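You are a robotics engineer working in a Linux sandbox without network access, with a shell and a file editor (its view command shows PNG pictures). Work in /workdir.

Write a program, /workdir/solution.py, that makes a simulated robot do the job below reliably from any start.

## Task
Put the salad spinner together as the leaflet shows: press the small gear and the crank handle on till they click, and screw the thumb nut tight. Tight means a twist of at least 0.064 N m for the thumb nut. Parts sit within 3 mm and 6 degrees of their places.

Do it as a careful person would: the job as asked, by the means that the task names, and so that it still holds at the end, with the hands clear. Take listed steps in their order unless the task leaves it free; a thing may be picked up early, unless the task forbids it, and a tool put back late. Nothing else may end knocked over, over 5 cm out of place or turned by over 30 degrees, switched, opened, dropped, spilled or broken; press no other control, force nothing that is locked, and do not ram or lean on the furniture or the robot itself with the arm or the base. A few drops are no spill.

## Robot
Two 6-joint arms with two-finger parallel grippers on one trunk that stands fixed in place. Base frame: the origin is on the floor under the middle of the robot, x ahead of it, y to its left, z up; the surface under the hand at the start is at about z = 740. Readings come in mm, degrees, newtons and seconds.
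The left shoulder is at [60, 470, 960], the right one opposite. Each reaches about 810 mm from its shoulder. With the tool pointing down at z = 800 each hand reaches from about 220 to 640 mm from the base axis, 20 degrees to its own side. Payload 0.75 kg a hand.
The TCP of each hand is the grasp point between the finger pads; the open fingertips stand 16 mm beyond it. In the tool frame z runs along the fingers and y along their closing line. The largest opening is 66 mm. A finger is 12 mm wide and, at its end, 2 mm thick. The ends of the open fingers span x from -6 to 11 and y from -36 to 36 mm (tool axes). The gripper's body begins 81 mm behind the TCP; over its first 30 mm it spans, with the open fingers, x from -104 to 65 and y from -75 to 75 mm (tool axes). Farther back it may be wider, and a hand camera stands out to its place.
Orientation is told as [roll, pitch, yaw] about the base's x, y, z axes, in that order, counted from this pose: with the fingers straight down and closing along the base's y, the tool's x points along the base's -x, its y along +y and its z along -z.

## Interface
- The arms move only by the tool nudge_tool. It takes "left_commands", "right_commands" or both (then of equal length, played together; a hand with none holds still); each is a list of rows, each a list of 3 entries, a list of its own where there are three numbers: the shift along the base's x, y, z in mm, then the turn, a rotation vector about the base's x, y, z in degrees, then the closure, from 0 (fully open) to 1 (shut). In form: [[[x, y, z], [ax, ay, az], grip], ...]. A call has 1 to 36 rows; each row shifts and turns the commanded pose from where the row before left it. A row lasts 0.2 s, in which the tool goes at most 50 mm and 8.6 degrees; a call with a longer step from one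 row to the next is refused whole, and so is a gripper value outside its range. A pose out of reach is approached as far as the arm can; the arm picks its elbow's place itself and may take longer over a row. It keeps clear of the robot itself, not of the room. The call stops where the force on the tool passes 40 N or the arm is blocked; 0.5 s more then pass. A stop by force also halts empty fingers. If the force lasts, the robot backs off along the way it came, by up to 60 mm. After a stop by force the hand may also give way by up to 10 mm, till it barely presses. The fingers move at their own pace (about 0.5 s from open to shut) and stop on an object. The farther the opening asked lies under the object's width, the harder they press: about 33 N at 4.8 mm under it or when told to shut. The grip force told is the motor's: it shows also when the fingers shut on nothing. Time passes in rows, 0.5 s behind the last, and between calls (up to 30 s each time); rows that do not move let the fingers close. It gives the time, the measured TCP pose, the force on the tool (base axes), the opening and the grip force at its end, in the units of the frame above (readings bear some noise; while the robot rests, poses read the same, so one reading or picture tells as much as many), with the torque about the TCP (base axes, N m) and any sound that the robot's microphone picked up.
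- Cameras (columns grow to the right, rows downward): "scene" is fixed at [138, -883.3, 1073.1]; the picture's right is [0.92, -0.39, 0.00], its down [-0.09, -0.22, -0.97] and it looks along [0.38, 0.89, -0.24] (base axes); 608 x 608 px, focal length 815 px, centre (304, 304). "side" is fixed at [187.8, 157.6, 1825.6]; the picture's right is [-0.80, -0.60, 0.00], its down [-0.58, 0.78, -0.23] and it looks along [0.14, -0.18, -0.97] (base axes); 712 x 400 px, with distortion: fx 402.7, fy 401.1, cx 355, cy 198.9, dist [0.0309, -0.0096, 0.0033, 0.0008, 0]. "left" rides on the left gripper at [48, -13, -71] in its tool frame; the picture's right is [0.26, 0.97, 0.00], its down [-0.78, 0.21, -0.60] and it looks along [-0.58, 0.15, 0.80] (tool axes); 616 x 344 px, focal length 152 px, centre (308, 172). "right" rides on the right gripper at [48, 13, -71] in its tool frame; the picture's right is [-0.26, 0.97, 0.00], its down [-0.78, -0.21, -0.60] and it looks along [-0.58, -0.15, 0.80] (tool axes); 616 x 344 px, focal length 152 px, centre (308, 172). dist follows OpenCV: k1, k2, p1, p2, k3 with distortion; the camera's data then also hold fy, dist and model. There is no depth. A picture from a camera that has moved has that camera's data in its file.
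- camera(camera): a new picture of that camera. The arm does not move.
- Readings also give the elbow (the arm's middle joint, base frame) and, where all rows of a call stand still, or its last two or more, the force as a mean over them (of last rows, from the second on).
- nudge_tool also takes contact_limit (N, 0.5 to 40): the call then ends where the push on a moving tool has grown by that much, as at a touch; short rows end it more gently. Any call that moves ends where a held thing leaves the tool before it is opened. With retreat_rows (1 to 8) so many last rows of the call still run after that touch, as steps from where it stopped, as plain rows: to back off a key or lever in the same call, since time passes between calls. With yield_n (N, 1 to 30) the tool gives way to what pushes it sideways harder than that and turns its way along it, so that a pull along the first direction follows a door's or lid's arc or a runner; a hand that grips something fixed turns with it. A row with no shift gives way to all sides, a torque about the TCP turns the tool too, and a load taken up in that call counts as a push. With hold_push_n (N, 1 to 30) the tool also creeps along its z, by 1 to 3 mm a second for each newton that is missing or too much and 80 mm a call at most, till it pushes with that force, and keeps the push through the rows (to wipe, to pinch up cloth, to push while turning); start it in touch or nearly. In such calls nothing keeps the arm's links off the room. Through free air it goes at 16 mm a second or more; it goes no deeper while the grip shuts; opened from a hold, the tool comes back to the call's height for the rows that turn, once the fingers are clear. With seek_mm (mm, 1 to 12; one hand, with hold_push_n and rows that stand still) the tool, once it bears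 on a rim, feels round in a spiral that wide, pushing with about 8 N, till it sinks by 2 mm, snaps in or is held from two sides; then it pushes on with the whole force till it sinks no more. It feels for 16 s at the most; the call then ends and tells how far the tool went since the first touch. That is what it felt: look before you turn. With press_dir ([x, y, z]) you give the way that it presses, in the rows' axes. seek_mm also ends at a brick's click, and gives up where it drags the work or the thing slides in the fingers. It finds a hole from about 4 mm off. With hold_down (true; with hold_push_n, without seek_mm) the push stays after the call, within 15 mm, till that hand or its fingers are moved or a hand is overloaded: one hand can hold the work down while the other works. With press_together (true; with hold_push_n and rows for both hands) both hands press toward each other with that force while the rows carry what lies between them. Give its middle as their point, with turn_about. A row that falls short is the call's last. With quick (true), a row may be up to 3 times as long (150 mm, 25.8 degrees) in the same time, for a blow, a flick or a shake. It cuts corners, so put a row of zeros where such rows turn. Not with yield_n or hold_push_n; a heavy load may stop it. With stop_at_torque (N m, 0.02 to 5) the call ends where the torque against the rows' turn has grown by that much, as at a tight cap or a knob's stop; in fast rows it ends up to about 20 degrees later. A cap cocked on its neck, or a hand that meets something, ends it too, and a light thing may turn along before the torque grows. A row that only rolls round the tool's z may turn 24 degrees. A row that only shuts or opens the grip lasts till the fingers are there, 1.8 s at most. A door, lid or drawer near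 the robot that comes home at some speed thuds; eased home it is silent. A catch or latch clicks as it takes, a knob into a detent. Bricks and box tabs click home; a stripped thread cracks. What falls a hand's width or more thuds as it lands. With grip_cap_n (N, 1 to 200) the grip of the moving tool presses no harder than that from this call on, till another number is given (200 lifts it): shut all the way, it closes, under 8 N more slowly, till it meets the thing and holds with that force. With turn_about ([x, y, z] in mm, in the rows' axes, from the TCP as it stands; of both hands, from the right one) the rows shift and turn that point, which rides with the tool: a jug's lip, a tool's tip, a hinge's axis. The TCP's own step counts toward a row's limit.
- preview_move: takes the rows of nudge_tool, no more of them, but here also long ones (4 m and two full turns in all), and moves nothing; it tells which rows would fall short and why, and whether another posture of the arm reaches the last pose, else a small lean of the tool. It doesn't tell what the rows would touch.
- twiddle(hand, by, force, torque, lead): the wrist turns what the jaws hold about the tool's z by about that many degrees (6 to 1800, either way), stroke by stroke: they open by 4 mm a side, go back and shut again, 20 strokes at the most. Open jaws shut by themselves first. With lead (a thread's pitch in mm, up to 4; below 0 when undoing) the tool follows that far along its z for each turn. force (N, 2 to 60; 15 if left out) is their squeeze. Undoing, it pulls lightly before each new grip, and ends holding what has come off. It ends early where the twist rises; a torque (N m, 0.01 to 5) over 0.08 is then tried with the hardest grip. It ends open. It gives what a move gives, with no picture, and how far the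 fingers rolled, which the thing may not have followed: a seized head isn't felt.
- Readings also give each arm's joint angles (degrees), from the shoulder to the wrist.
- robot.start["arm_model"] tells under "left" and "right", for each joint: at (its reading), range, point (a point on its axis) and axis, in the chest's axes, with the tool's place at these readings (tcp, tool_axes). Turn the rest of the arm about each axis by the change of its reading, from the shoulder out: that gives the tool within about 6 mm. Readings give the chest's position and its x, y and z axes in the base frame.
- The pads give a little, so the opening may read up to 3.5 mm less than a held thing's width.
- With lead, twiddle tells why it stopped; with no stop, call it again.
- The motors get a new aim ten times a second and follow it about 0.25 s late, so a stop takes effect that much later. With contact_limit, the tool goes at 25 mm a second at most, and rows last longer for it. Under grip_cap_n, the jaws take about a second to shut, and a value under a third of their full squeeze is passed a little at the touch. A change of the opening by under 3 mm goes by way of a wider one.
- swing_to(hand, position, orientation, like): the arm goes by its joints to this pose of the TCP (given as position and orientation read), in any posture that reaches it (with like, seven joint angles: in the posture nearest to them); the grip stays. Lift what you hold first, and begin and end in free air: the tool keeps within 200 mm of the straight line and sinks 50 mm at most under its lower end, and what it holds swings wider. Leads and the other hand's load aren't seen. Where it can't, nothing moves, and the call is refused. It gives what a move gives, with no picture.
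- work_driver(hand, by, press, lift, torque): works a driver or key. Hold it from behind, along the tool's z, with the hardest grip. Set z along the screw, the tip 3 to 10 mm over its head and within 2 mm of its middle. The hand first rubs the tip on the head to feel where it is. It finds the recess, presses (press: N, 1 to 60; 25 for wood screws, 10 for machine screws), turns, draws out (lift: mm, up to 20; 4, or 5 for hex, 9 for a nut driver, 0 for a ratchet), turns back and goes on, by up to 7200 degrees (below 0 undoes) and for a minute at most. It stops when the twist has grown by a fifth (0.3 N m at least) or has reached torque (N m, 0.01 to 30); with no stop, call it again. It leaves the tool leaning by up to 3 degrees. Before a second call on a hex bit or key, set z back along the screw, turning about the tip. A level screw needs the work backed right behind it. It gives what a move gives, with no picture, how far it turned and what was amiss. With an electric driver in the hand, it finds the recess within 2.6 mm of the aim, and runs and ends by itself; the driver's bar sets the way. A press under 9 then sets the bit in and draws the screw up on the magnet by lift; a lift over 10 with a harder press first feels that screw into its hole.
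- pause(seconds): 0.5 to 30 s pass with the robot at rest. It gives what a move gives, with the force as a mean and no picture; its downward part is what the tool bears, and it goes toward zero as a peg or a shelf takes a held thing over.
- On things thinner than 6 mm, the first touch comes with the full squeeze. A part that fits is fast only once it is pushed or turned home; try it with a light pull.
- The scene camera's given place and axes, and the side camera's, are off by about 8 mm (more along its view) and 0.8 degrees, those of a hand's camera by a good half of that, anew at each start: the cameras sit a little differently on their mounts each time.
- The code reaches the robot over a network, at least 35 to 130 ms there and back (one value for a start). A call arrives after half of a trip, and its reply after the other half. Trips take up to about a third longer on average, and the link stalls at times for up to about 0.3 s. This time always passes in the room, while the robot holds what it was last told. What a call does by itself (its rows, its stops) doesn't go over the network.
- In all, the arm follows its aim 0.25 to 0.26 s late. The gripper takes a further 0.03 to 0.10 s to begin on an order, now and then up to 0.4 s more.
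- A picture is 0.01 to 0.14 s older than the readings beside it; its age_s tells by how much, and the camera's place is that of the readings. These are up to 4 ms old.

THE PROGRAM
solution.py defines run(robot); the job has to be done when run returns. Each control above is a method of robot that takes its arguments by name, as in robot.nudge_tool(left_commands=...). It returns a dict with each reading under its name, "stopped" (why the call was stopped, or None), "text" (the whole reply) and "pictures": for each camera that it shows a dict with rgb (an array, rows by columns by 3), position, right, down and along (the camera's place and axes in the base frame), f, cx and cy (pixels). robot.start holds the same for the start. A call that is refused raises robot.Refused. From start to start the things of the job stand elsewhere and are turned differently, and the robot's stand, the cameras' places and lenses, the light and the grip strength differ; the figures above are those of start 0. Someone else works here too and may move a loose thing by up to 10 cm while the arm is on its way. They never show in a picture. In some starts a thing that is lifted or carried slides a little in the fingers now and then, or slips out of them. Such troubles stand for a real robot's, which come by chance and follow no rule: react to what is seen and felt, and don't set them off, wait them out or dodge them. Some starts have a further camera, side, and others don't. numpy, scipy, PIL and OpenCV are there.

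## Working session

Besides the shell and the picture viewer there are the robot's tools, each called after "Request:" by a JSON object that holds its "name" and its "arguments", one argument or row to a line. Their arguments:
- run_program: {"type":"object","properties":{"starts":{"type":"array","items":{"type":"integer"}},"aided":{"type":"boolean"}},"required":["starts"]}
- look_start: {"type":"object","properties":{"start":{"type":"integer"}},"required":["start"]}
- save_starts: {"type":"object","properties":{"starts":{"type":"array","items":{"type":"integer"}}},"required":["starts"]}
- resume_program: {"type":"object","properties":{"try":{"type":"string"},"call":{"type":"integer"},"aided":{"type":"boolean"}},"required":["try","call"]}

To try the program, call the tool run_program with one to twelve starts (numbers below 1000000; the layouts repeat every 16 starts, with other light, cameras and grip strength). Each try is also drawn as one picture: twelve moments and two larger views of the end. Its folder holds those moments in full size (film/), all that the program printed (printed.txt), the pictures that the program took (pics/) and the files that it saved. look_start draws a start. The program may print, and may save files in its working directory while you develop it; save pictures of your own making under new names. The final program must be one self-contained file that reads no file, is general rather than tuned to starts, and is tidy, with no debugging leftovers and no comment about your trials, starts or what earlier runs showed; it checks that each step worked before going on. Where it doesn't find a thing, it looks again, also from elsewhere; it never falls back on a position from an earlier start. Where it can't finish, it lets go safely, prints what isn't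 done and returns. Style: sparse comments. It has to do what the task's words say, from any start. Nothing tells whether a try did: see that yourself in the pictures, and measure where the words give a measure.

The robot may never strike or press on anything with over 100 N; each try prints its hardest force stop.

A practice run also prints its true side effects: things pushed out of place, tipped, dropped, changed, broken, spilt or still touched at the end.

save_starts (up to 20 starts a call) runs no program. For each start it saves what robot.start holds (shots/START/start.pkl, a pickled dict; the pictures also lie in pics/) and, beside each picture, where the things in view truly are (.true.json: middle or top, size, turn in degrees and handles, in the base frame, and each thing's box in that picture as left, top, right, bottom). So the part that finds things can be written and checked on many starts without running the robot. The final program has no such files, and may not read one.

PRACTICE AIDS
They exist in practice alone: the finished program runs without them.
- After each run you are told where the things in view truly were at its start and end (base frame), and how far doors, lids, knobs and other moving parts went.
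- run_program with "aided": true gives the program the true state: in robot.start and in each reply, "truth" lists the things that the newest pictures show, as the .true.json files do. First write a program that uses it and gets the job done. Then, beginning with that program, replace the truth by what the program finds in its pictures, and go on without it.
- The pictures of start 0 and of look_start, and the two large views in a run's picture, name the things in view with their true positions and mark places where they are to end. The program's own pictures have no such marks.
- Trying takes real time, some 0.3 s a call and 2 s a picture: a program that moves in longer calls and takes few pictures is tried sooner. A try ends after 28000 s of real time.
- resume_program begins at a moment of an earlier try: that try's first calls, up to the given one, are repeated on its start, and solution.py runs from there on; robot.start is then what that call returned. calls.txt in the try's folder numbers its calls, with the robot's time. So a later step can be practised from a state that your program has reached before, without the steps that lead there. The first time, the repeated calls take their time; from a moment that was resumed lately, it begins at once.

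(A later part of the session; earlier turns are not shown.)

```bash
cd /workdir; cat src/10_geometry.py src/30_shapes.py src/35_find.py
```

```text
"""Assembles the salad spinner by visual servoing with the two hand cameras (mm, degrees, newtons)."""
from collections import namedtuple
from copy import copy
from itertools import product

import cv2
import numpy as np
from scipy.ndimage import gaussian_filter, gaussian_filter1d, map_coordinates
from scipy.spatial.transform import Rotation

UP = np.array([0.0, 0.0, 1.0])
DOWN = np.diag([-1.0, 1.0, -1.0])
FLANGE = np.array([[0.0, 0.0, 1.0], [0.0, 1.0, 0.0], [-1.0, 0.0, 0.0]])
SIDE = {"left": 1, "right": -1}
TABLE = 740.0


class Failed(Exception):
    pass


# ---------------------------------------------------------------- geometry

def rot(vector):
    return Rotation.from_rotvec(np.radians(np.asarray(vector, float))).as_matrix()


def rotvec(matrix):
    return np.degrees(Rotation.from_matrix(matrix).as_rotvec())


def spin(angle):
    return rot(UP * angle)


def norm(v):
    return float(np.linalg.norm(v))


def unit(v):
    return np.asarray(v, float) / max(norm(v), 1e-9)


def flat(v, z=0.0):
    return np.array([v[0], v[1], z], float)


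def heading(v):
    return float(np.degrees(np.arctan2(v[1], v[0])))


def toward(angle):
    return spin(angle)[:, 0]


def wrap(angle, period=360.0):
    return (angle + period / 2) % period - period / 2


def swing(a, b):
    """The smallest rotation that takes direction a to direction b."""
    axis = np.cross(a, b)
    return rot(unit(axis) * np.degrees(np.arctan2(norm(axis), np.dot(a, b))))


def tilt_of(R):
    return float(np.degrees(np.arccos(np.clip(R[2, 2], -1, 1))))


def ramp(x, low, high):
    return np.clip((x - low) / (high - low), 0, 1)


def solve(residuals, x, scale, priors, steps=4):
    """Gauss-Newton with Cauchy weights on the residuals and plain weights on the priors."""
    x = np.array(x, float)
    both = lambda v: np.concatenate([residuals(v), priors(v)])
    plain = len(priors(x))
    for _ in range(steps):
        r = both(x)
        J = np.column_stack([(both(x + d) - r) * 1e3 for d in np.eye(len(x)) * 1e-3])
        w = 1 / (1 + (r / scale) ** 2)
        w[len(w) - plain:] = 1
        H = J.T @ (J * w[:, None]) + 1e-9 * np.eye(len(x))
        x -= np.linalg.solve(H, J.T @ (w * r))
    return x, H


def shoulder(side):
    return np.array([60.0, 470.0 * SIDE[side], 960.0])


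def forward(side, q):
    s = -SIDE[side]
    R = spin(s * q[0]) @ rot([0, q[1], 0])
    p = shoulder(side) + R @ [60, 0, 300]
    R = R @ rot([0, q[2] - 90, 0])
    p = p + R @ [300, 0, 0]
    R = R @ rot([s * q[3], 0, 0]) @ rot([0, q[4], 0]) @ rot([s * q[5], 0, 0])
    return p + R @ [200, 0, 0], R @ FLANGE


def inverse(side, p, R):
    s = -SIDE[side]
    w = p - 200 * R[:, 2] - shoulder(side)
    upper, d = np.hypot(60, 300), min(norm(w), 605.0)
    lift = np.degrees(np.arctan2(w[2], np.hypot(w[0], w[1]))
                      + np.arccos(np.clip((upper ** 2 + d ** 2 - 9e4) / (2 * upper * d), -1, 1)))
    bend = np.degrees(np.arccos(np.clip((upper ** 2 + 9e4 - d ** 2) / (600 * upper), -1, 1)))
    q1 = 90 - lift - heading([300, 60])
    q2 = 270 - lift - bend - q1
    wrist = (spin(heading(w)) @ rot([0, q1 + q2 - 90, 0])).T @ R @ FLANGE.T
    a, b, c = Rotation.from_matrix(wrist).as_euler("XYX", degrees=True)
    return np.array([s * heading(w), q1, q2, s * a, b, s * c])


# ---------------------------------------------------------------- the parts' shapes

def circle(radius, z, x=0.0, count=48):
    a = np.linspace(0, 2 * np.pi, count, endpoint=False)
    return np.c_[x + radius * np.cos(a), radius * np.sin(a), np.full(count, float(z))]


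def turned(*profile, x=0.0, count=48):
    return np.vstack([circle(r, z, x, count) for r, z in profile])


def teeth(count, profile, z0, z1):
    tooth = np.array([(r, s * half, z) for r, half in profile for s in (1, -1) for z in (z0, z1)], float)
    return [tooth @ spin(360 * i / count).T for i in range(count)]


def bar(x0, x1, half, z0, z1):
    return np.array([(x, y, z) for x in (x0, x1) for y in (-half, half) for z in (z0, z1)], float)


class Shape:
    """Convex solids whose joint outline shows in one colour, and rings that bound a colour or a dark hole."""

    def __init__(self, colour, solids, rings=()):
        self.colour, self.solids, self.rings = colour, solids, rings

    def outline(self, view, p, R, spacing=2.0):
        """Visible edges as (points in the part's frame, pixels, outward normals, colour)."""
        found = []
        hulls = []
        for solid in self.solids:
            uv = view.pixels(p + solid @ R.T)
            order = cv2.convexHull(uv.astype(np.float32), returnPoints=False).ravel()
            hulls.append((solid[order], uv[order]))
        if hulls:
            points, uv, normals = map(np.vstack, zip(*(self.along(view, p, R, *h, spacing) for h in hulls)))
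            mask = np.zeros(np.array(view.rgb.shape[:2]) * 2, np.uint8)
            for _, corners in hulls:
                cv2.fillConvexPoly(mask, np.rint(corners * 32).astype(np.int32), 1, shift=4)
            free = view.sample(mask.astype(np.float32), (uv + normals) * 2) < 0.4
            found.append((points[free], uv[free], normals[free], self.colour))
        for ring, colour, side in self.rings:
            points, uv, normals = self.along(view, p, R, ring, view.pixels(p + ring @ R.T), spacing / 2)
            found.append((points, uv, normals * side, colour))
        visible = []
        for points, uv, normals, colour in found:
            keep = np.minimum(view.sample(view.clear(), uv), view.sample(view.clear(), uv + normals)) > 0.9
            visible.append((points[keep], uv[keep], normals[keep], colour))
        return [edge for edge in visible if len(edge[0])]

    @staticmethod
    def along(view, p, R, corners, uv, spacing):
        step = np.roll(uv, -1, 0) - uv
        length = np.maximum(np.linalg.norm(step, axis=1), 1e-6)
        ends = np.cumsum(length)
        count = int(np.clip(ends[-1] / spacing, 8, 260))
        at = (np.arange(count) + 0.5) * ends[-1] / count
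        i = np.searchsorted(ends, at)
        points = corners[i] + (np.roll(corners, -1, 0) - corners)[i] * (1 - (ends[i] - at) / length[i])[:, None]
        sense = np.sign(np.sum(uv[:, 0] * step[:, 1] - uv[:, 1] * step[:, 0]))
        return points, view.pixels(p + points @ R.T), sense * np.c_[step[i, 1], -step[i, 0]] / length[i, None]


class Pose:
    """A part's pose: p is the middle of its underside, R's third column its axis."""

    def __init__(self, p, R=np.eye(3), support=0.0, count=0, info=None):
        self.p, self.R, self.support, self.count, self.info = np.array(p, float), R, support, count, info

    def at(self, x=0.0, z=0.0):
        return self.p + self.R @ [x, 0, z]


def fit(shape, views, guess, spans=(6, 3, 2, 1.5), shift=(30, 30, 30), tilt=5.0, turn=0.01, axes=np.eye(3)):
    """Fits the shape's edges to the pictures. shift, tilt and turn say how well the guess is known on those axes."""
    sigma = np.r_[shift, np.ones(2) * tilt, turn]
    pose = lambda v: (guess.p + axes @ v[:3], rot(axes @ v[3:]) @ guess.R)
    x, H, seen = np.zeros(6), None, []

    def misses(v):
        p, R = pose(v)
        return np.concatenate([np.sum((w.pixels(p + m @ R.T) - e) * n, 1) * k for w, m, n, e, k in seen])

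    for span in spans:
        seen = [(view, points, normals, *view.edges(uv, normals, colour, span))
                for view in views for points, uv, normals, colour in shape.outline(view, *pose(x))]
        if not seen:
            return Pose(guess.p, guess.R)
        x, H = solve(misses, x, max(0.35, span / 5), lambda v: v / sigma, steps=3)
    sure = np.concatenate([k for *_, k in seen])
    hits = (np.abs(misses(x)) < 0.9 * sure) & (sure > 0.25)
    return Pose(*pose(x), float(hits.mean()), int(hits.sum()), H)


STUD, PIN = 49.5, 48.0
SHAPES = {
    "bowl": Shape("ring", [], [(circle(74, 4), "ring", 1)]),
    "basket": Shape("green", [turned((62, 0), (78, 60), (78, 64))]),
    "disc": Shape("orange", [turned((79, 7.5), (79, 10.5))]),
    "lid": Shape("white", [turned((91, 6), (91, 9))], [(circle(6, 21), "dark", 1)]),
    "gear": Shape("orange", [turned((11.5, 0), (11.5, 10), (10.5, 13.5), count=24)]
                  + teeth(12, [(11, 2.0), (16.3, 0.7)], 0, 10)),
    "wheel": Shape("green", [turned((33, 0), (33, 8)), turned((11, 8), (11, 22), count=24), bar(0, PIN + 3, 5.7, 16, 22),
                             turned((9.2, 21), (9.2, 22), x=PIN, count=24), turned((4, 22), (4, 37), x=PIN, count=16)]
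                   + teeth(30, [(32.5, 2.0), (37.5, 0.7)], 0, 8), [(circle(5.3, 22), "dark", 1)]),
    "nut": Shape("red", [turned((9, 0), (13.5, 3), (13.5, 14), count=32)]),
    "handle": Shape("white", [turned((9.5, 0), (9.5, 20), count=32), turned((9.5, 16), (12, 20), (12, 26), (9, 30), count=32)]),
}
HELD = {**SHAPES, "basket": Shape("green", SHAPES["basket"].solids, [
    (circle(74.4, 56), "green", -1), (circle(69.3, 36.5), "green", 1), (circle(67.5, 30), "green", -1)])}
STUD_TIP = Shape("dark", [turned((4, -9), (4, -1), (3.2, 0), count=16)])


# ---------------------------------------------------------------- finding parts

# radius and height of the round face that shows best from above
FACES = {"bowl": (74, 4), "basket": (78, 62), "disc": (79, 8), "lid": (91, 9),
         "wheel": (35, 6), "gear": (14, 8), "nut": (13.5, 10), "handle": (12, 20)}
# the turn of the handle on its side, and the height of its underside's middle then
LYING, LYING_HEIGHT = rot([-83, 0, 0]), 9.4
WORKTOP = np.array([[225.0, -640.0], [715.0, 640.0]])


def round_mask(radius, size):
    return (np.hypot(*np.ogrid[-size:size + 1, -size:size + 1]) <= radius).astype(np.float32)


def candidates(view, name, base, near=None, within=None):
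    """Places on the plane at height base where a round patch has the part's colour and size."""
    radius, level = FACES[name]
    step = 2.0 if radius < 40 else 4.0
    low, high = WORKTOP if near is None else (near[:2] - within, near[:2] + within)
    corner, size = low - radius - 20, ((high - low + 2 * radius + 40) / step).astype(int)
    clear = view.from_above(view.clear(), base + level, corner, size, step)
    like = view.from_above(view.colour(SHAPES[name].colour), base + level, corner, size, step) * clear
    band = lambda a, b: round_mask(b / step, int(b / step) + 1) - round_mask(a / step, int(b / step) + 1)
    bands = (band(61, 74), band(25, 55)) if name == "bowl" else (band(-1, radius), band(radius + 4, radius + 14))
    (inside, seen), (outside, _) = (
        [cv2.filter2D(m, -1, k / k.sum(), borderType=cv2.BORDER_CONSTANT) for m in (like, clear)] for k in bands)
    score = (inside / (seen + 0.02) - outside / (_ + 0.02)) * (np.minimum(seen, _) > (0.7 if radius < 40 else 0.4))
    found = []
    for _ in range(4):
        i = np.array(np.unravel_index(np.argmax(score), score.shape))
        if score[tuple(i)] < 0.25:
            break
        if np.all(corner + i * step > np.maximum(low, WORKTOP[0] - 50)) and np.all(corner + i * step < np.minimum(high, WORKTOP[1])):
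            found.append((np.r_[corner + i * step, base], float(score[tuple(i)])))
        cv2.circle(score, (int(i[1]), int(i[0])), int(1.5 * radius / step), 0, -1)
    return found


def best_turn(view, pose, colour, inside, outside, angles):
    """The pose turned about its axis so that the inside points show the colour and the others don't."""
    def mean(points, R):
        uv = view.pixels(pose.p + points @ R.T)
        seen = view.sample(view.clear(), uv)
        return np.sum(view.sample(view.colour(colour), uv) * seen), np.sum(seen)

    def contrast(R):
        (a, m), (b, n) = mean(inside, R), mean(outside, R)
        return (a / m - b / n) * min(m / len(inside) * 1.5, 1) if min(m, n) > 1 else 0.0

    scores = [contrast(pose.R @ spin(a)) for a in angles]
    return Pose(pose.p, pose.R @ spin(angles[int(np.argmax(scores))]), pose.support, pose.count, pose.info), max(scores)


def with_turn(view, name, pose):
    """Finds how the part is turned, for those where it shows."""
    if name == "wheel":
        arm = np.array([(x, y, 22) for x in range(30, 56, 3) for y in (-4, 0, 4)] + [(PIN, 0, z) for z in range(22, 37)])
        return best_turn(view, pose, "green", arm, np.vstack([arm @ spin(a).T for a in (-30, 30)]), range(0, 360, 2))[0]
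    if name == "gear":
        tips = np.vstack([circle(r, 10, count=12) for r in (13, 14, 15)])
        return best_turn(view, pose, "orange", tips, tips @ spin(15).T, range(0, 30, 3))[0]
    if name == "lid":
        stud = np.array([(STUD + x, y, z) for x, y in ((0, 0), (2.5, 0), (-2.5, 0), (0, 2.5), (0, -2.5)) for z in range(24, 54, 3)])
        return best_turn(view, pose, "dark", stud, np.vstack([stud @ spin(a).T for a in (-25, 25)]), range(0, 360, 2))[0]
    return pose


def turn_to_stud(view, lid, known):
    """Turns the lid's pose to where the stud's tip shows; if it is hidden, to the known turn."""
    rough = with_turn(view, "lid", lid).R
    turns = [rough] if known is None else [lid.R @ spin(heading(lid.R.T @ known[:, 0])), rough]
    tip = max((fit(STUD_TIP, [view], Pose(lid.p + R @ spin(a) @ [STUD, 0, 54]), (4, 2, 1.5), (2, 2, 0.01), 0.01)
               for R in turns for a in range(-6, 7, 3)), key=lambda pose: pose.support * min(pose.count, 12))
    if tip.support > 0.35 and tip.count > 8:
        lid.R = lid.R @ spin(heading(lid.R.T @ (tip.p - lid.p)))
    else:
        stud = lid.p + turned((8, 30), (8, 54), x=STUD, count=8) @ turns[0].T
        lid.R = rough if view.sample(view.clear(), view.pixels(stud)).min() > 0.5 else turns[0]


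def lies(pose):
    return tilt_of(pose.R) > 45


def footing(pose):
    """The height of what a part stands or lies on."""
    return pose.p[2] - LYING_HEIGHT * lies(pose)


def fallen_handle(view, p):
    """The best fit of the handle on its side, where a standing one would show at p."""
    middle = view.on_plane(view.pixels(p + 20 * UP), p[2] + LYING_HEIGHT + 2)
    return max((fit(SHAPES["handle"], [view], Pose(middle - 15 * R[:, 2], R), (4, 2, 1.5), (30, 30, 2), 0.7, 15.0)
                for a in range(0, 360, 30) for R in [spin(a) @ LYING]), key=lambda pose: pose.support)


def detect(view, name, base=TABLE + 2, near=None, within=None, avoid=(), known=None):
    """The best fit of the part in the picture, or None. known is how the part was turned when last seen."""
    best, big = None, FACES[name][0] > 40
    for p, score in candidates(view, name, base, near, within):
        if any(norm(flat(p - c)) < r for c, r in avoid):
            continue
        guesses = [Pose(p) if big else with_turn(view, name, Pose(p))]
        if name == "wheel" and known is not None:
            guesses.append(Pose(p, spin(heading(known[:, 0]))))
        for shift in [np.zeros(3)] + [3 * toward(a) for a in range(0, 360, 90) if near is not None and score > 0.5]:
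            pose = max((fit(SHAPES[name], [view], Pose(g.p + shift, g.R), (8, 4, 2, 1.5) if big else (4, 2, 1.5), (30, 30, 3),
                            3.0 if big else 0.7, 3.0 if name in ("wheel", "gear") else 0.01) for g in guesses),
                       key=lambda pose: pose.support)
            pose.score = score * pose.support
            if pose.support > 0.5 and abs(pose.p[2] - base) < 22 and (best is None or pose.score > best.score):
                best = pose
            if pose.support > (0.88 if big else 0.7):
                break
        if name == "handle" and base < TABLE + 15 and near is not None and score > 0.4 and pose.support < 0.85:
            pose = fallen_handle(view, p)
            pose.score = score * (pose.support - 0.1)
            if pose.support > 0.7 and (best is None or pose.score > best.score):
                best = pose
    if best and name == "lid":
        turn_to_stud(view, best, known)
    return best


def slide(shape, view, guess, turns, leans):
    """The held part's pose, searched along the ways in which it can slide, tip and turn in the fingers."""
    edges = [e for e in shape.outline(view, guess.p, guess.R, 4.0) if e[3] == shape.colour]
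    if not edges:
        return guess
    points, _, normals = (np.vstack([e[i] for e in edges]) for i in range(3))
    pivot, best = view.p + 8 * view.R[:, 2], (-np.inf, guess)
    like, clear, limit = view.colour(shape.colour), view.clear(), np.array(view.rgb.shape[1::-1]) - 1
    at = lambda image, uv: image[tuple(np.moveaxis(np.clip(np.rint(uv), 0, limit).astype(int), 2, 0)[::-1])]
    shifts = np.mgrid[-6:6.1:1.0, 0:1, -9:30.1:1.5].reshape(3, -1).T
    for tip, lean in product(range(-15, 16, 3), leans):
        swung = rot(view.R @ [lean, tip, 0])
        p = pivot + swung @ (guess.p - pivot) + shifts @ view.R.T
        for turn in turns:
            R = swung @ guess.R @ spin(turn)
            uv = view.pixels(p[:, None] + points @ R.T)
            seen = at(clear, uv)
            step = (at(like, uv - 2.5 * normals) - at(like, uv + 2.5 * normals)) * seen
            score = step.sum(1) / (seen.sum(1) + 0.2 * len(points)) - 0.004 * (abs(tip) + 2 * abs(lean) + np.linalg.norm(shifts, axis=1))
            best = max(best, (score.max(), Pose(p[np.argmax(score)], R)), key=lambda c: c[0])
    return best[1]
```

```bash
cd /workdir; cat src/20_vision.py; cat hook.py; cat x15.py; cat x9.py; cat build.py; cat lg.py
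```

```text
# ---------------------------------------------------------------- pictures

def mount(side):
    """Nominal place and axes (rows: right, down, along) of a hand's camera in its tool frame."""
    s = -SIDE[side]
    along = unit([-0.5767, -0.1526 * s, 0.8025])
    right = unit([-0.256 * s, 0.9667, 0])
    right = unit(right - along * (along @ right))
    return np.array([48.05, 12.8 * s, -70.8]), np.array([right, np.cross(along, right), along])


def finger_edges(width):
    """Points and tangents on the outline of both fingers, in the tool frame."""
    points, tangents = [], []
    for s in (1, -1):
        for a, b, t in (((8.65, 2.0, 15.65), (15.55, 16.6, -18), np.linspace(0.08, 1, 24)),
                        ((-1.04, 0.14, 15.65), (8.65, 0.14, 15.65), np.linspace(0.2, 0.8, 6)),
                        ((-25.2, 6.8, -52), (-1.04, 0.11, 15.65), np.linspace(0, 0.95, 36))):
            a, b = (np.array([x, s * (width / 2 + y), z]) for x, y, z in (a, b))
            points.append(a + (b - a) * t[:, None])
            tangents.append(np.tile(unit(b - a) * s, (len(t), 1)))
    return np.vstack(points), np.vstack(tangents)


FINGER_SLICES = [(15.65, -1.0, 8.7, 0.0, 2.0), (-18, -13.0, 15.6, 0.0, 16.6), (-35, -19.0, 24.0, 2.0, 26.0),
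                 (-52, -25.2, 31.0, 5.0, 33.0), (-62, -27.0, 28.0, 5.0, 33.0)]


def finger_solids(width):
    for s in (1, -1):
        boxes = [[(x, s * (width / 2 + y), z) for x in (x0, x1) for y in (y0, y1)]
                 for z, x0, x1, y0, y1 in FINGER_SLICES]
        for a, b in zip(boxes, boxes[1:]):
            yield np.array(a + b)


class View:
    """One picture of a hand's camera, with the pose that the arm read for its tool."""

    def __init__(self, arm, picture, width):
        self.arm, self.width = arm, width
        self.rgb = np.asarray(picture["rgb"], np.float32)
        self.f, self.centre = picture["f"], np.array([picture["cx"], picture["cy"]]) - 0.5
        place, axes = mount(arm.side)
        u, _, v = np.linalg.svd(np.array([picture["right"], picture["down"], picture["along"]]).T @ axes)
        self.read = np.asarray(picture["position"], float) - u @ v @ place - arm.bias, u @ v
        self.hidden, self.maps = [], {}
        self.place()

    def place(self):
        self.p, self.R = self.arm.forward(inverse(self.arm.side, *self.read))
        place, axes = self.arm.lens
        self.eye, self.axes = self.p + self.R @ place, axes @ self.R.T
        return self

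    def hide(self, solids):
        self.hidden = list(solids)
        self.maps.pop("clear", None)

    def pixels(self, points):
        c = (np.asarray(points) - self.eye) @ self.axes.T
        return self.f * c[..., :2] / np.maximum(c[..., 2:], 4.0) + self.centre

    def on_plane(self, uv, z):
        uv = (np.asarray(uv, float) - self.centre) / self.f
        d = np.concatenate([uv, np.ones(uv.shape[:-1] + (1,))], -1) @ self.axes
        return self.eye + d * (z - self.eye[2]) / np.minimum(d[..., 2:], -1e-3)

    def clear(self):
        """1 where neither the fingers nor what they hold hide the room."""
        if "clear" not in self.maps:
            mask = np.ones(self.rgb.shape[:2], np.uint8)
            for solid in [self.p + s @ self.R.T for s in finger_solids(self.width)] + self.hidden:
                uv = self.pixels(solid).astype(np.float32)
                cv2.fillConvexPoly(mask, np.rint(cv2.convexHull(uv)).astype(np.int32), 0)
            mask[0] = mask[-50:] = mask[:, [0, -1]] = 0
            self.maps["clear"] = cv2.erode(mask, np.ones((3, 3), np.uint8)).astype(np.float32)
        return self.maps["clear"]

    def colour(self, name):
        """How much each pixel looks like that colour, 0 to 1."""
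        if name not in self.maps:
            r, g, b = np.moveaxis(gaussian_filter(self.rgb, (0.5, 0.5, 0)) * self.arm.gain + 5, 2, 0)
            rg, gb = np.log(r / g), np.log(g / b)
            self.maps[name] = {
                "green": lambda: ramp(-rg, 0.02, 0.22) * ramp(gb, 0.1, 0.26),
                "ring": lambda: ramp(-rg, -0.08, 0.1) * ramp(gb, 0.03, 0.1),
                "orange": lambda: ramp(rg, 0.28, 0.46) * ramp(gb / np.maximum(rg, 0.3), 0.45, 0.75),
                "red": lambda: ramp(rg - 1.3 * gb, 0.0, 0.35) * ramp(rg, 0.15, 0.4),
                "white": lambda: ramp(-np.hypot(rg - 0.03, gb - 0.07), -0.27, -0.12) * ramp(g, 70, 125),
                "wood": lambda: ramp(-np.hypot(rg - 0.22, (gb - 0.36) * 0.7), -0.17, -0.11) * ramp(g, 55, 75),
                "dark": lambda: -np.log(r + g + b + 60) * 1.5,
            }[name]().astype(np.float32)
        return self.maps[name]

    def sample(self, image, uv):
        return map_coordinates(image, [uv[..., 1], uv[..., 0]], order=1, mode="nearest")

    def edges(self, uv, normals, colour, span):
        """Where the colour ends along each outward normal, and how sure that is."""
        s = np.arange(-span - 3, span + 3.01, 0.25)
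        line = uv[:, None] + s[None, :, None] * normals[:, None]
        slopes = [gaussian_filter1d(self.sample(layer, line), 2.6, axis=1, order=1) * 4
                  for layer in np.moveaxis(self.rgb, 2, 0)]
        strength = np.sqrt(sum(g ** 2 for g in slopes))
        like = gaussian_filter1d(self.sample(self.colour(colour), line), 2, axis=1)
        gate = np.clip(np.roll(like, 7, 1) - np.roll(like, -7, 1), 0, 1)
        peak = (strength >= np.roll(strength, 1, 1)) & (strength > np.roll(strength, -1, 1))
        score = np.sqrt(np.minimum(strength, 60)) * gate * peak * (1 - 0.35 * (s / (span + 1)) ** 2)
        i, k = np.arange(len(uv)), np.argmax(score[:, 12:-12], 1) + 12
        a, b, c = strength[i, k - 1], strength[i, k], strength[i, k + 1]
        offset = s[k] + 0.25 * np.clip(0.5 * (a - c) / np.minimum(a - 2 * b + c, -1e-6), -1, 1)
        return uv + offset[:, None] * normals, ramp(score[i, k], 0.25, 1.8)

    def from_above(self, image, z, corner, size, step):
        """The image laid flat on the plane at height z; rows run along x, columns along y."""
        x, y = np.meshgrid(*(corner[i] + step * np.arange(size[i]) for i in (0, 1)), indexing="ij")
        uv = self.pixels(np.dstack([x, y, np.full(x.shape, z)])).astype(np.float32)
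        return cv2.remap(image, uv[..., 0], uv[..., 1], cv2.INTER_LINEAR)


def calibrate_lens(side, views):
    """The camera's true place on the gripper, from the outline of the open fingers against all that lay behind them."""
    place, axes = mount(side)
    view = copy(views[0])
    view.rgb = np.max([v.rgb for v in views], 0)
    light = view.rgb.sum(2)
    finger = ramp(-light / np.percentile(light, 70), -0.85, -0.42)
    view.maps = {"finger": finger}
    points, tangents = finger_edges(np.mean([v.width for v in views]))

    def pixels(points, x):
        c = (points - place - x[..., None, :3]) @ (rot(x[3:]) if x.ndim == 1 else np.eye(3)) @ axes.T
        return view.f * c[..., :2] / c[..., 2:] + view.centre

    def normals(x):
        t = pixels(points + 0.1 * tangents, x) - pixels(points, x)
        return np.c_[t[:, 1], -t[:, 0]] / np.linalg.norm(t, axis=1)[:, None]

    def refine(x):
        for span in (4, 3, 2):
            n = normals(x)
            edges, sure = view.edges(pixels(points, x), n, "finger", span)
            x, _ = solve(lambda v: np.sum((pixels(points, v) - edges) * n, 1) * sure, x, span / 7,
                         lambda v: v * np.repeat([0.07, 1.2], 3))
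        return x

    def contrast(x):
        uv, n = pixels(points, x), 1.5 * normals(x)
        return np.sum(view.sample(finger, uv - n) - view.sample(finger, uv + n)) - 2 * x[3:] @ x[3:]

    grid = np.mgrid[-16:16.1:1, -13:13.1:1, -19.5:19.6:1.5].reshape(3, -1).T
    uv = np.clip(np.rint(pixels(points, grid)).astype(int), 0, np.array(light.shape[::-1]) - 1)
    slope = sum(gaussian_filter(finger, 2, order=order)[uv[..., 1], uv[..., 0]] @ normals(np.zeros(6))[:, i]
                for i, order in enumerate([(0, 1), (1, 0)]))
    starts = []
    for _ in range(8):
        starts.append(grid[np.argmin(slope)])
        slope[np.linalg.norm(grid - starts[-1], axis=1) < 3] = 0
    x = max((refine(np.r_[start, 0, 0, 0]) for start in starts), key=contrast)
    return place + x[:3], axes @ rot(x[3:]).T


def white_balance(view):
    """Channel gains that give the table top its usual colour."""
    top = view.from_above(view.rgb * view.clear()[..., None], TABLE, (260, -550), (100, 275), 4.0).reshape(-1, 3) + 5
    ratios = np.log(top[:, :2] / top[:, 1:])
    usual = middle = np.array([0.22, 0.35])
    for radius in (0.17, 0.1, 0.07):
        wood = (np.linalg.norm(ratios - middle, axis=1) < radius) & (top[:, 1] > 60)
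        if wood.sum() < 200:
            return np.ones(3)
        middle = np.median(ratios[wood], 0)
    return np.exp([usual[0] - middle[0], 0, middle[1] - usual[1]]) * 130 / np.median(top[wood, 1])


# ================================================================ dev hooks
import pickle, base64, traceback, time
np.set_printoptions(precision=2, suppress=True, linewidth=220)
TRACE = []
_print = print
def print(*a): TRACE.append(' '.join(map(str, a)))
LOG, FITS, STATES, TRUTH, BASE = [], [], {}, {}, [0]
_call, _look, _fit = Link.call, Arm.look, fit
KNOWN = ('left_', 'right_', 'chest', 'clock', 'taken', 'stops so far', 'left joints', 'right joints')
def call(self, name, **k):
    r = _call(self, name, **k)
    LOG.append((name, k, {a: b for a, b in r.items() if a != 'pictures'}))
    for t in r.get('truth', []): TRUTH[t['name'].split()[-1]] = t
    for l in r['text'].splitlines():
        if not l.startswith(KNOWN): print(f'   [{len(LOG)}] {l[:170]}')
    return r
Link.call = call
_vinit = View.__init__
VIEWS = []
def vinit(self, arm, picture, width):
    _vinit(self, arm, picture, width); self.index = len(VIEWS); self.call = len(LOG)
    VIEWS.append(dict(side=arm.side, call=len(LOG), width=width, picture={**{a: b for a, b in picture.items() if a != 'rgb'}, 'png': cv2.imencode('.png', np.ascontiguousarray(picture['rgb']))[1]}, truth=dict(TRUTH)))
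View.__init__ = vinit
def fit(shape, views, guess, *a, **k):
    r = _fit(shape, views, guess, *a, **k); v = views[0]
    name = next((n for D in (SHAPES, HELD) for n, s in D.items() if s is shape), "stud" if shape is STUD_TIP else '?')
    FITS.append(dict(view=v.index, name=name, guess=(guess.p, guess.R), args=(a, k), result=(r.p, r.R, r.support, r.count), hidden=v.hidden,
                     arm=(v.arm.offset.copy(), v.arm.lens, v.arm.gain, v.arm.bias), by=traceback.extract_stack()[-2].name, by2=traceback.extract_stack()[-3].name))
    return r
def freeze(o):
    if isinstance(o, Pose): return ('Pose', dict(o.__dict__))
    if isinstance(o, Table): return ('Table', {a: b for a, b in o.__dict__.items() if a not in ('cells', 'margin')} | {'tray': cv2.imencode('.png', o.tray)[1]})
    if isinstance(o, dict): return {a: freeze(b) for a, b in o.items()}
    return o
def thaw(o):
    if isinstance(o, tuple) and len(o) == 2 and isinstance(o[0], str) and o[0] == 'Pose':
        p = Pose([0, 0, 0]); p.__dict__.update(o[1]); return p
    if isinstance(o, tuple) and len(o) == 2 and isinstance(o[0], str) and o[0] == 'Table':
        t = Table.__new__(Table); t.__dict__.update(o[1]); t.tray = cv2.imdecode(t.tray, 0)
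        t.cells = np.dstack([*(np.indices(t.SIZE) * t.STEP + t.CORNER[:, None, None]), np.zeros(t.SIZE)])
        t.margin = sum(cv2.distanceTransform(m, cv2.DIST_L2, 5) for m in (t.tray, 1 - t.tray)) * t.STEP
        return t
    if isinstance(o, dict): return {a: thaw(b) for a, b in o.items()}
    return o
def mark(job, tag):
    STATES[tag] = pickle.dumps(dict(call=len(LOG)+BASE[0], job={a: freeze(b) for a, b in job.__dict__.items() if a not in ('link', 'arms', 'calibration', 'views')},
        arms={s: {a: freeze(b) for a, b in m.__dict__.items() if a != 'link'} for s, m in job.arms.items()},
        sight=[(s[0].side,) + tuple(s[1:]) for s in job.calibration.sightings]))
    print(f'== {tag} at call {len(LOG)+BASE[0]} clock {job.link.reading["clock"]} pics {len(VIEWS)} cpu {time.process_time():.0f} wall {time.time()-T0:.0f}')
def restore(job, blob):
    d = pickle.loads(base64.b64decode(blob)); job.__dict__.update(thaw(d['job'])); BASE[0] = d['call']
    for s, m in job.arms.items(): m.__dict__.update(thaw(d['arms'][s]))
    job.calibration.sightings = [(job.arms[s[0]],) + tuple(s[1:]) for s in d['sight']]
def dump():
    open('trace.txt', 'w').write('\n'.join(TRACE) + '\n'); _print([l[:60] for l in TRACE if l.startswith(('Trouble', 'NOT'))])
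    pickle.dump(dict(log=LOG, fits=FITS, views=VIEWS, states=STATES), open('log.pkl', 'wb'))
def tr(name):
    t = TRUTH.get(name)
    return f"T({t['centre'][0]:.0f},{t['centre'][1]:.0f} z{t['foot_top_z'][0]:.0f} y{t['yaw']:.0f} t{t['tilt']})" if t and 'tilt' in t else ''
def v3(p): return ','.join(f'{x:.1f}' for x in p)
def ps(p): return f'({v3(p.p)} y{heading(p.R[:, 0]):.0f} t{tilt_of(p.R):.1f}' + (f' s{p.support:.2f}/{p.count})' if p.count else ')') if p else 'None'

def after(cls, name, say):
    inner = getattr(cls, name)
    def outer(self, *a, **k):
        r = inner(self, *a, **k); text = say(self, r, *a, **k)
        if text: print(f' {len(LOG)+BASE[0]} {name}: {text}')
        return r
    setattr(cls, name, outer)
def ori_s(arm): p, R = arm.pose; return f'{arm.side[0]} lean{tilt_of(R @ DOWN):.0f} q6 {arm.twist:.0f} str{arm.stretch(p, R):.0f}'
def part_s(arm): return f'{ps(arm.part_pose())} {tr(arm.holds)} F{arm.read("ft_force")[2]:.0f}' if arm.holds else ''
def survey_s(j, r):
    err = lambda n, p: v3(p.at(9.9 * (n == 'wheel')) - flat(TRUTH[n]['centre'], TRUTH[n]['foot_top_z'][0])) if n in TRUTH else v3(p.p)
    return ' '.join(f'{n}({err(n, p)})' for n, p in j.parts.items()) + f' front {j.table.front:.0f} ' + '\n    ' + ' '.join(f'{s[0]}[{v3(a.offset)}] lens {v3(a.lens[0] - mount(s)[0])} {v3(rotvec(a.lens[1].T @ mount(s)[1]))}' for s, a in j.arms.items())
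after(Job, 'survey', survey_s)
after(Job, 'choose_spot', lambda j, r: v3(r))
after(Job, 'search', lambda j, r, n: f'{n} {ps(r)} {tr(n)}')
after(Job, 'inspect', lambda j, r, arm, n: f'{n} {ps(j.parts[n])} {tr(n)}')
after(Job, 'pick', lambda j, r, arm, n, lean: f'{n} {ps(j.parts[n])} {ori_s(arm)} w{arm.width} held {v3(arm.held.p)} {tr(n)}')
after(Job, 'measure', lambda j, r, arm: f'gap {r:.1f} off {v3((arm.part_pose().p - j.entry(arm.holds))[:2])} held {v3(arm.held.p)} s{[f for f in FITS if f["name"] == arm.holds][-1]["result"][2]:.2f} w{arm.width} {part_s(arm)}' + (f' on {ps(j.parts[SEATS[arm.holds].parent])}' if arm.holds in SMALL else ''))
after(Job, 'catches_on_pin', lambda j, r, arm, p, Q: f'{r} lid t{tilt_of(FITS[-1]["result"][1]):.1f} s{FITS[-1]["result"][2]:.2f} {FITS[-1]["name"]} {tr("lid")} {tr("wheel")}')
after(Job, 'bowl_change', lambda j, r, b: f'{r:.3f}')
after(Job, 'find_nut', lambda j, r, v: f'{ps(j.parts["nut"])} {tr("nut")}')
after(Job, 'release', lambda j, r, arm: '')
after(Job, 'free_place', lambda j, r, arm, n: v3(r))
after(Job, 'review', lambda j, r, v, p: 'MOVED ' + ' '.join(f'{n}{v3(q.p)}' for n, q in j.parts.items()) if r else '')
after(Job, 'seated', lambda j, r, arm, n: f'{r} {ps(j.parts[n])} rel {v3(j.parts[n].p - j.parts[SEATS[n].parent].at(SEATS[n].x, SEATS[n].home))} {tr(n)}')
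after(Arm, 'push', lambda arm, r, p, R, force, *a: f'{force} {part_s(arm)}')
after(Arm, 'dip', lambda arm, r, d: part_s(arm))
after(Arm, 'lower', lambda arm, r, p, R: '' if r else f'BLOCKED {v3(arm.pose[0] - p)}')
after(Arm, 'roll', lambda arm, r, a, *b, **k: '' if a <= 0 else f'{a:.0f} tcp {v3(arm.pose[0])} q6 {arm.twist:.0f} T{arm.read("torque")[2]} F{arm.read("ft_force")[2]:.0f} w{arm.width} {tr("nut")} {tr("lid")}')
def whole(j, first=0, last=99):
    j.next = getattr(j, 'next', first)
    for i, (words, step) in enumerate(j.steps()):
        if j.next <= i <= last:
            if not j.attempt(step): print('NOT DONE', words); break
            j.next = i + 1; mark(j, str(i))
    j.attempt(j.clear_hands)
TRIES = 3; T0 = time.time()
def run(robot):
    for t in robot.start.get('truth', []): TRUTH[t['name'].split()[-1]] = t
    j=Job(robot)
    if STATE: restore(j,STATE)
    try: go(j)
    except Exception: print(traceback.format_exc()); _print('CRASH')
    dump()
_catch=Job.catches_on_pin
def catch(j,*a):
    r=_catch(j,*a)
    if BIAS: SEATS['handle']=SEATS['handle']._replace(x=PIN+0.9+BIAS.pop(0))
    return r
Job.catches_on_pin=catch
BIAS=[-3,-3,-3,0]
SEATS['handle']=SEATS['handle']._replace(x=PIN+0.9+BIAS.pop(0))
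def go(j): whole(j)
def run(robot):
    for t in robot.start.get('truth', []): TRUTH[t['name'].split()[-1]] = t
    j=Job(robot)
    if STATE: restore(j,STATE)
    try: go(j)
    except Exception: print(traceback.format_exc()); _print('CRASH')
    dump()
def go(j): whole(j)
import sys,glob,pickle,base64
# usage: build.py [exp.py [run tag]]   (no args: final program)
src=''.join(open(f).read() for f in sorted(glob.glob('/workdir/src/*.py')))
if len(sys.argv)>1:
    src+=open('/workdir/hook.py').read()
    blob=None
    if len(sys.argv)>2:
        d=pickle.load(open(glob.glob(f'/workdir/runs/{sys.argv[2]}*/log.pkl')[0],'rb')); b=d['states'][sys.argv[3]]; print('resume at call',pickle.loads(b)['call']); blob=base64.b64encode(b).decode()
    src+=f'\nSTATE={blob!r}\n'+open(sys.argv[1]).read()
open('/workdir/solution.py','w').write(src); compile(src,'s','exec')
from dev import *
def ori(o): return Rotation.from_euler('xyz',o,degrees=True).as_matrix()@DOWN
class Run:
    def __init__(s,tag):
        s.dir=glob.glob(f'/workdir/runs/{tag}*/')[0]; s.d=pickle.load(open(s.dir+'log.pkl','rb')); s.log=s.d['log']; s.fits=s.d['fits']; s.cache={}
    def view(s,i,arm=None,hidden=()):
        r=s.d['views'][i]; a=FakeArm(r['side'])
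        if arm is None: arm=next((f['arm'] for f in s.fits[::-1] if f['view']==i),None) or next(f['arm'] for f in s.fits[::-1] if s.d['views'][f['view']]['side']==r['side'])
        a.offset,a.lens,a.gain,a.bias=arm
        pic=dict(r['picture']); pic['rgb']=cv2.imdecode(pic['png'],1); v=View(a,pic,r['width']); v.hide(hidden); v.truth=r['truth']; v.call=r['call']; return v
    def calls(s,a,b,h):
        for i in range(a,min(b,len(s.log))):
            n,k,r=s.log[i]
            if 'clock' not in r: print(i+1,n,k); continue
            rows=k.get(h+'_commands'); d=np.sum([x[0] for x in rows],0) if rows else None; w=np.sum([x[1] for x in rows],0) if rows else None
            print(i+1,n[:5],r['clock'],'n',len(rows or ()),d,w,'->',r[h+'_position'],r[h+'_orientation'],'F',r[h+'_ft_force'],'w',r[h+'_gripper_width'],r['stopped'] or '')
    def show(s,sel,n=5,size=380,name='a'):
        ims=[]
        for f in sel:
            v=s.view(f['view'],f['arm'],f['hidden']); p,R,su,c=f['result']
            ims.append(draw(v,STUD_TIP if f['name']=='stud' else SHAPES[f['name']],Pose(p,R),size,text=f"v{f['view']} {f['name']} {f['by']} {su:.2f}/{c}"))
        sheet(ims,n,name)
    def pics(s,idx,n=3,k=1,name='a'):
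        sheet([cv2.resize(cv2.imdecode(s.d['views'][i]['picture']['png'],1)[...,::-1],None,fx=k,fy=k,interpolation=cv2.INTER_CUBIC) for i in idx],n,name)
```

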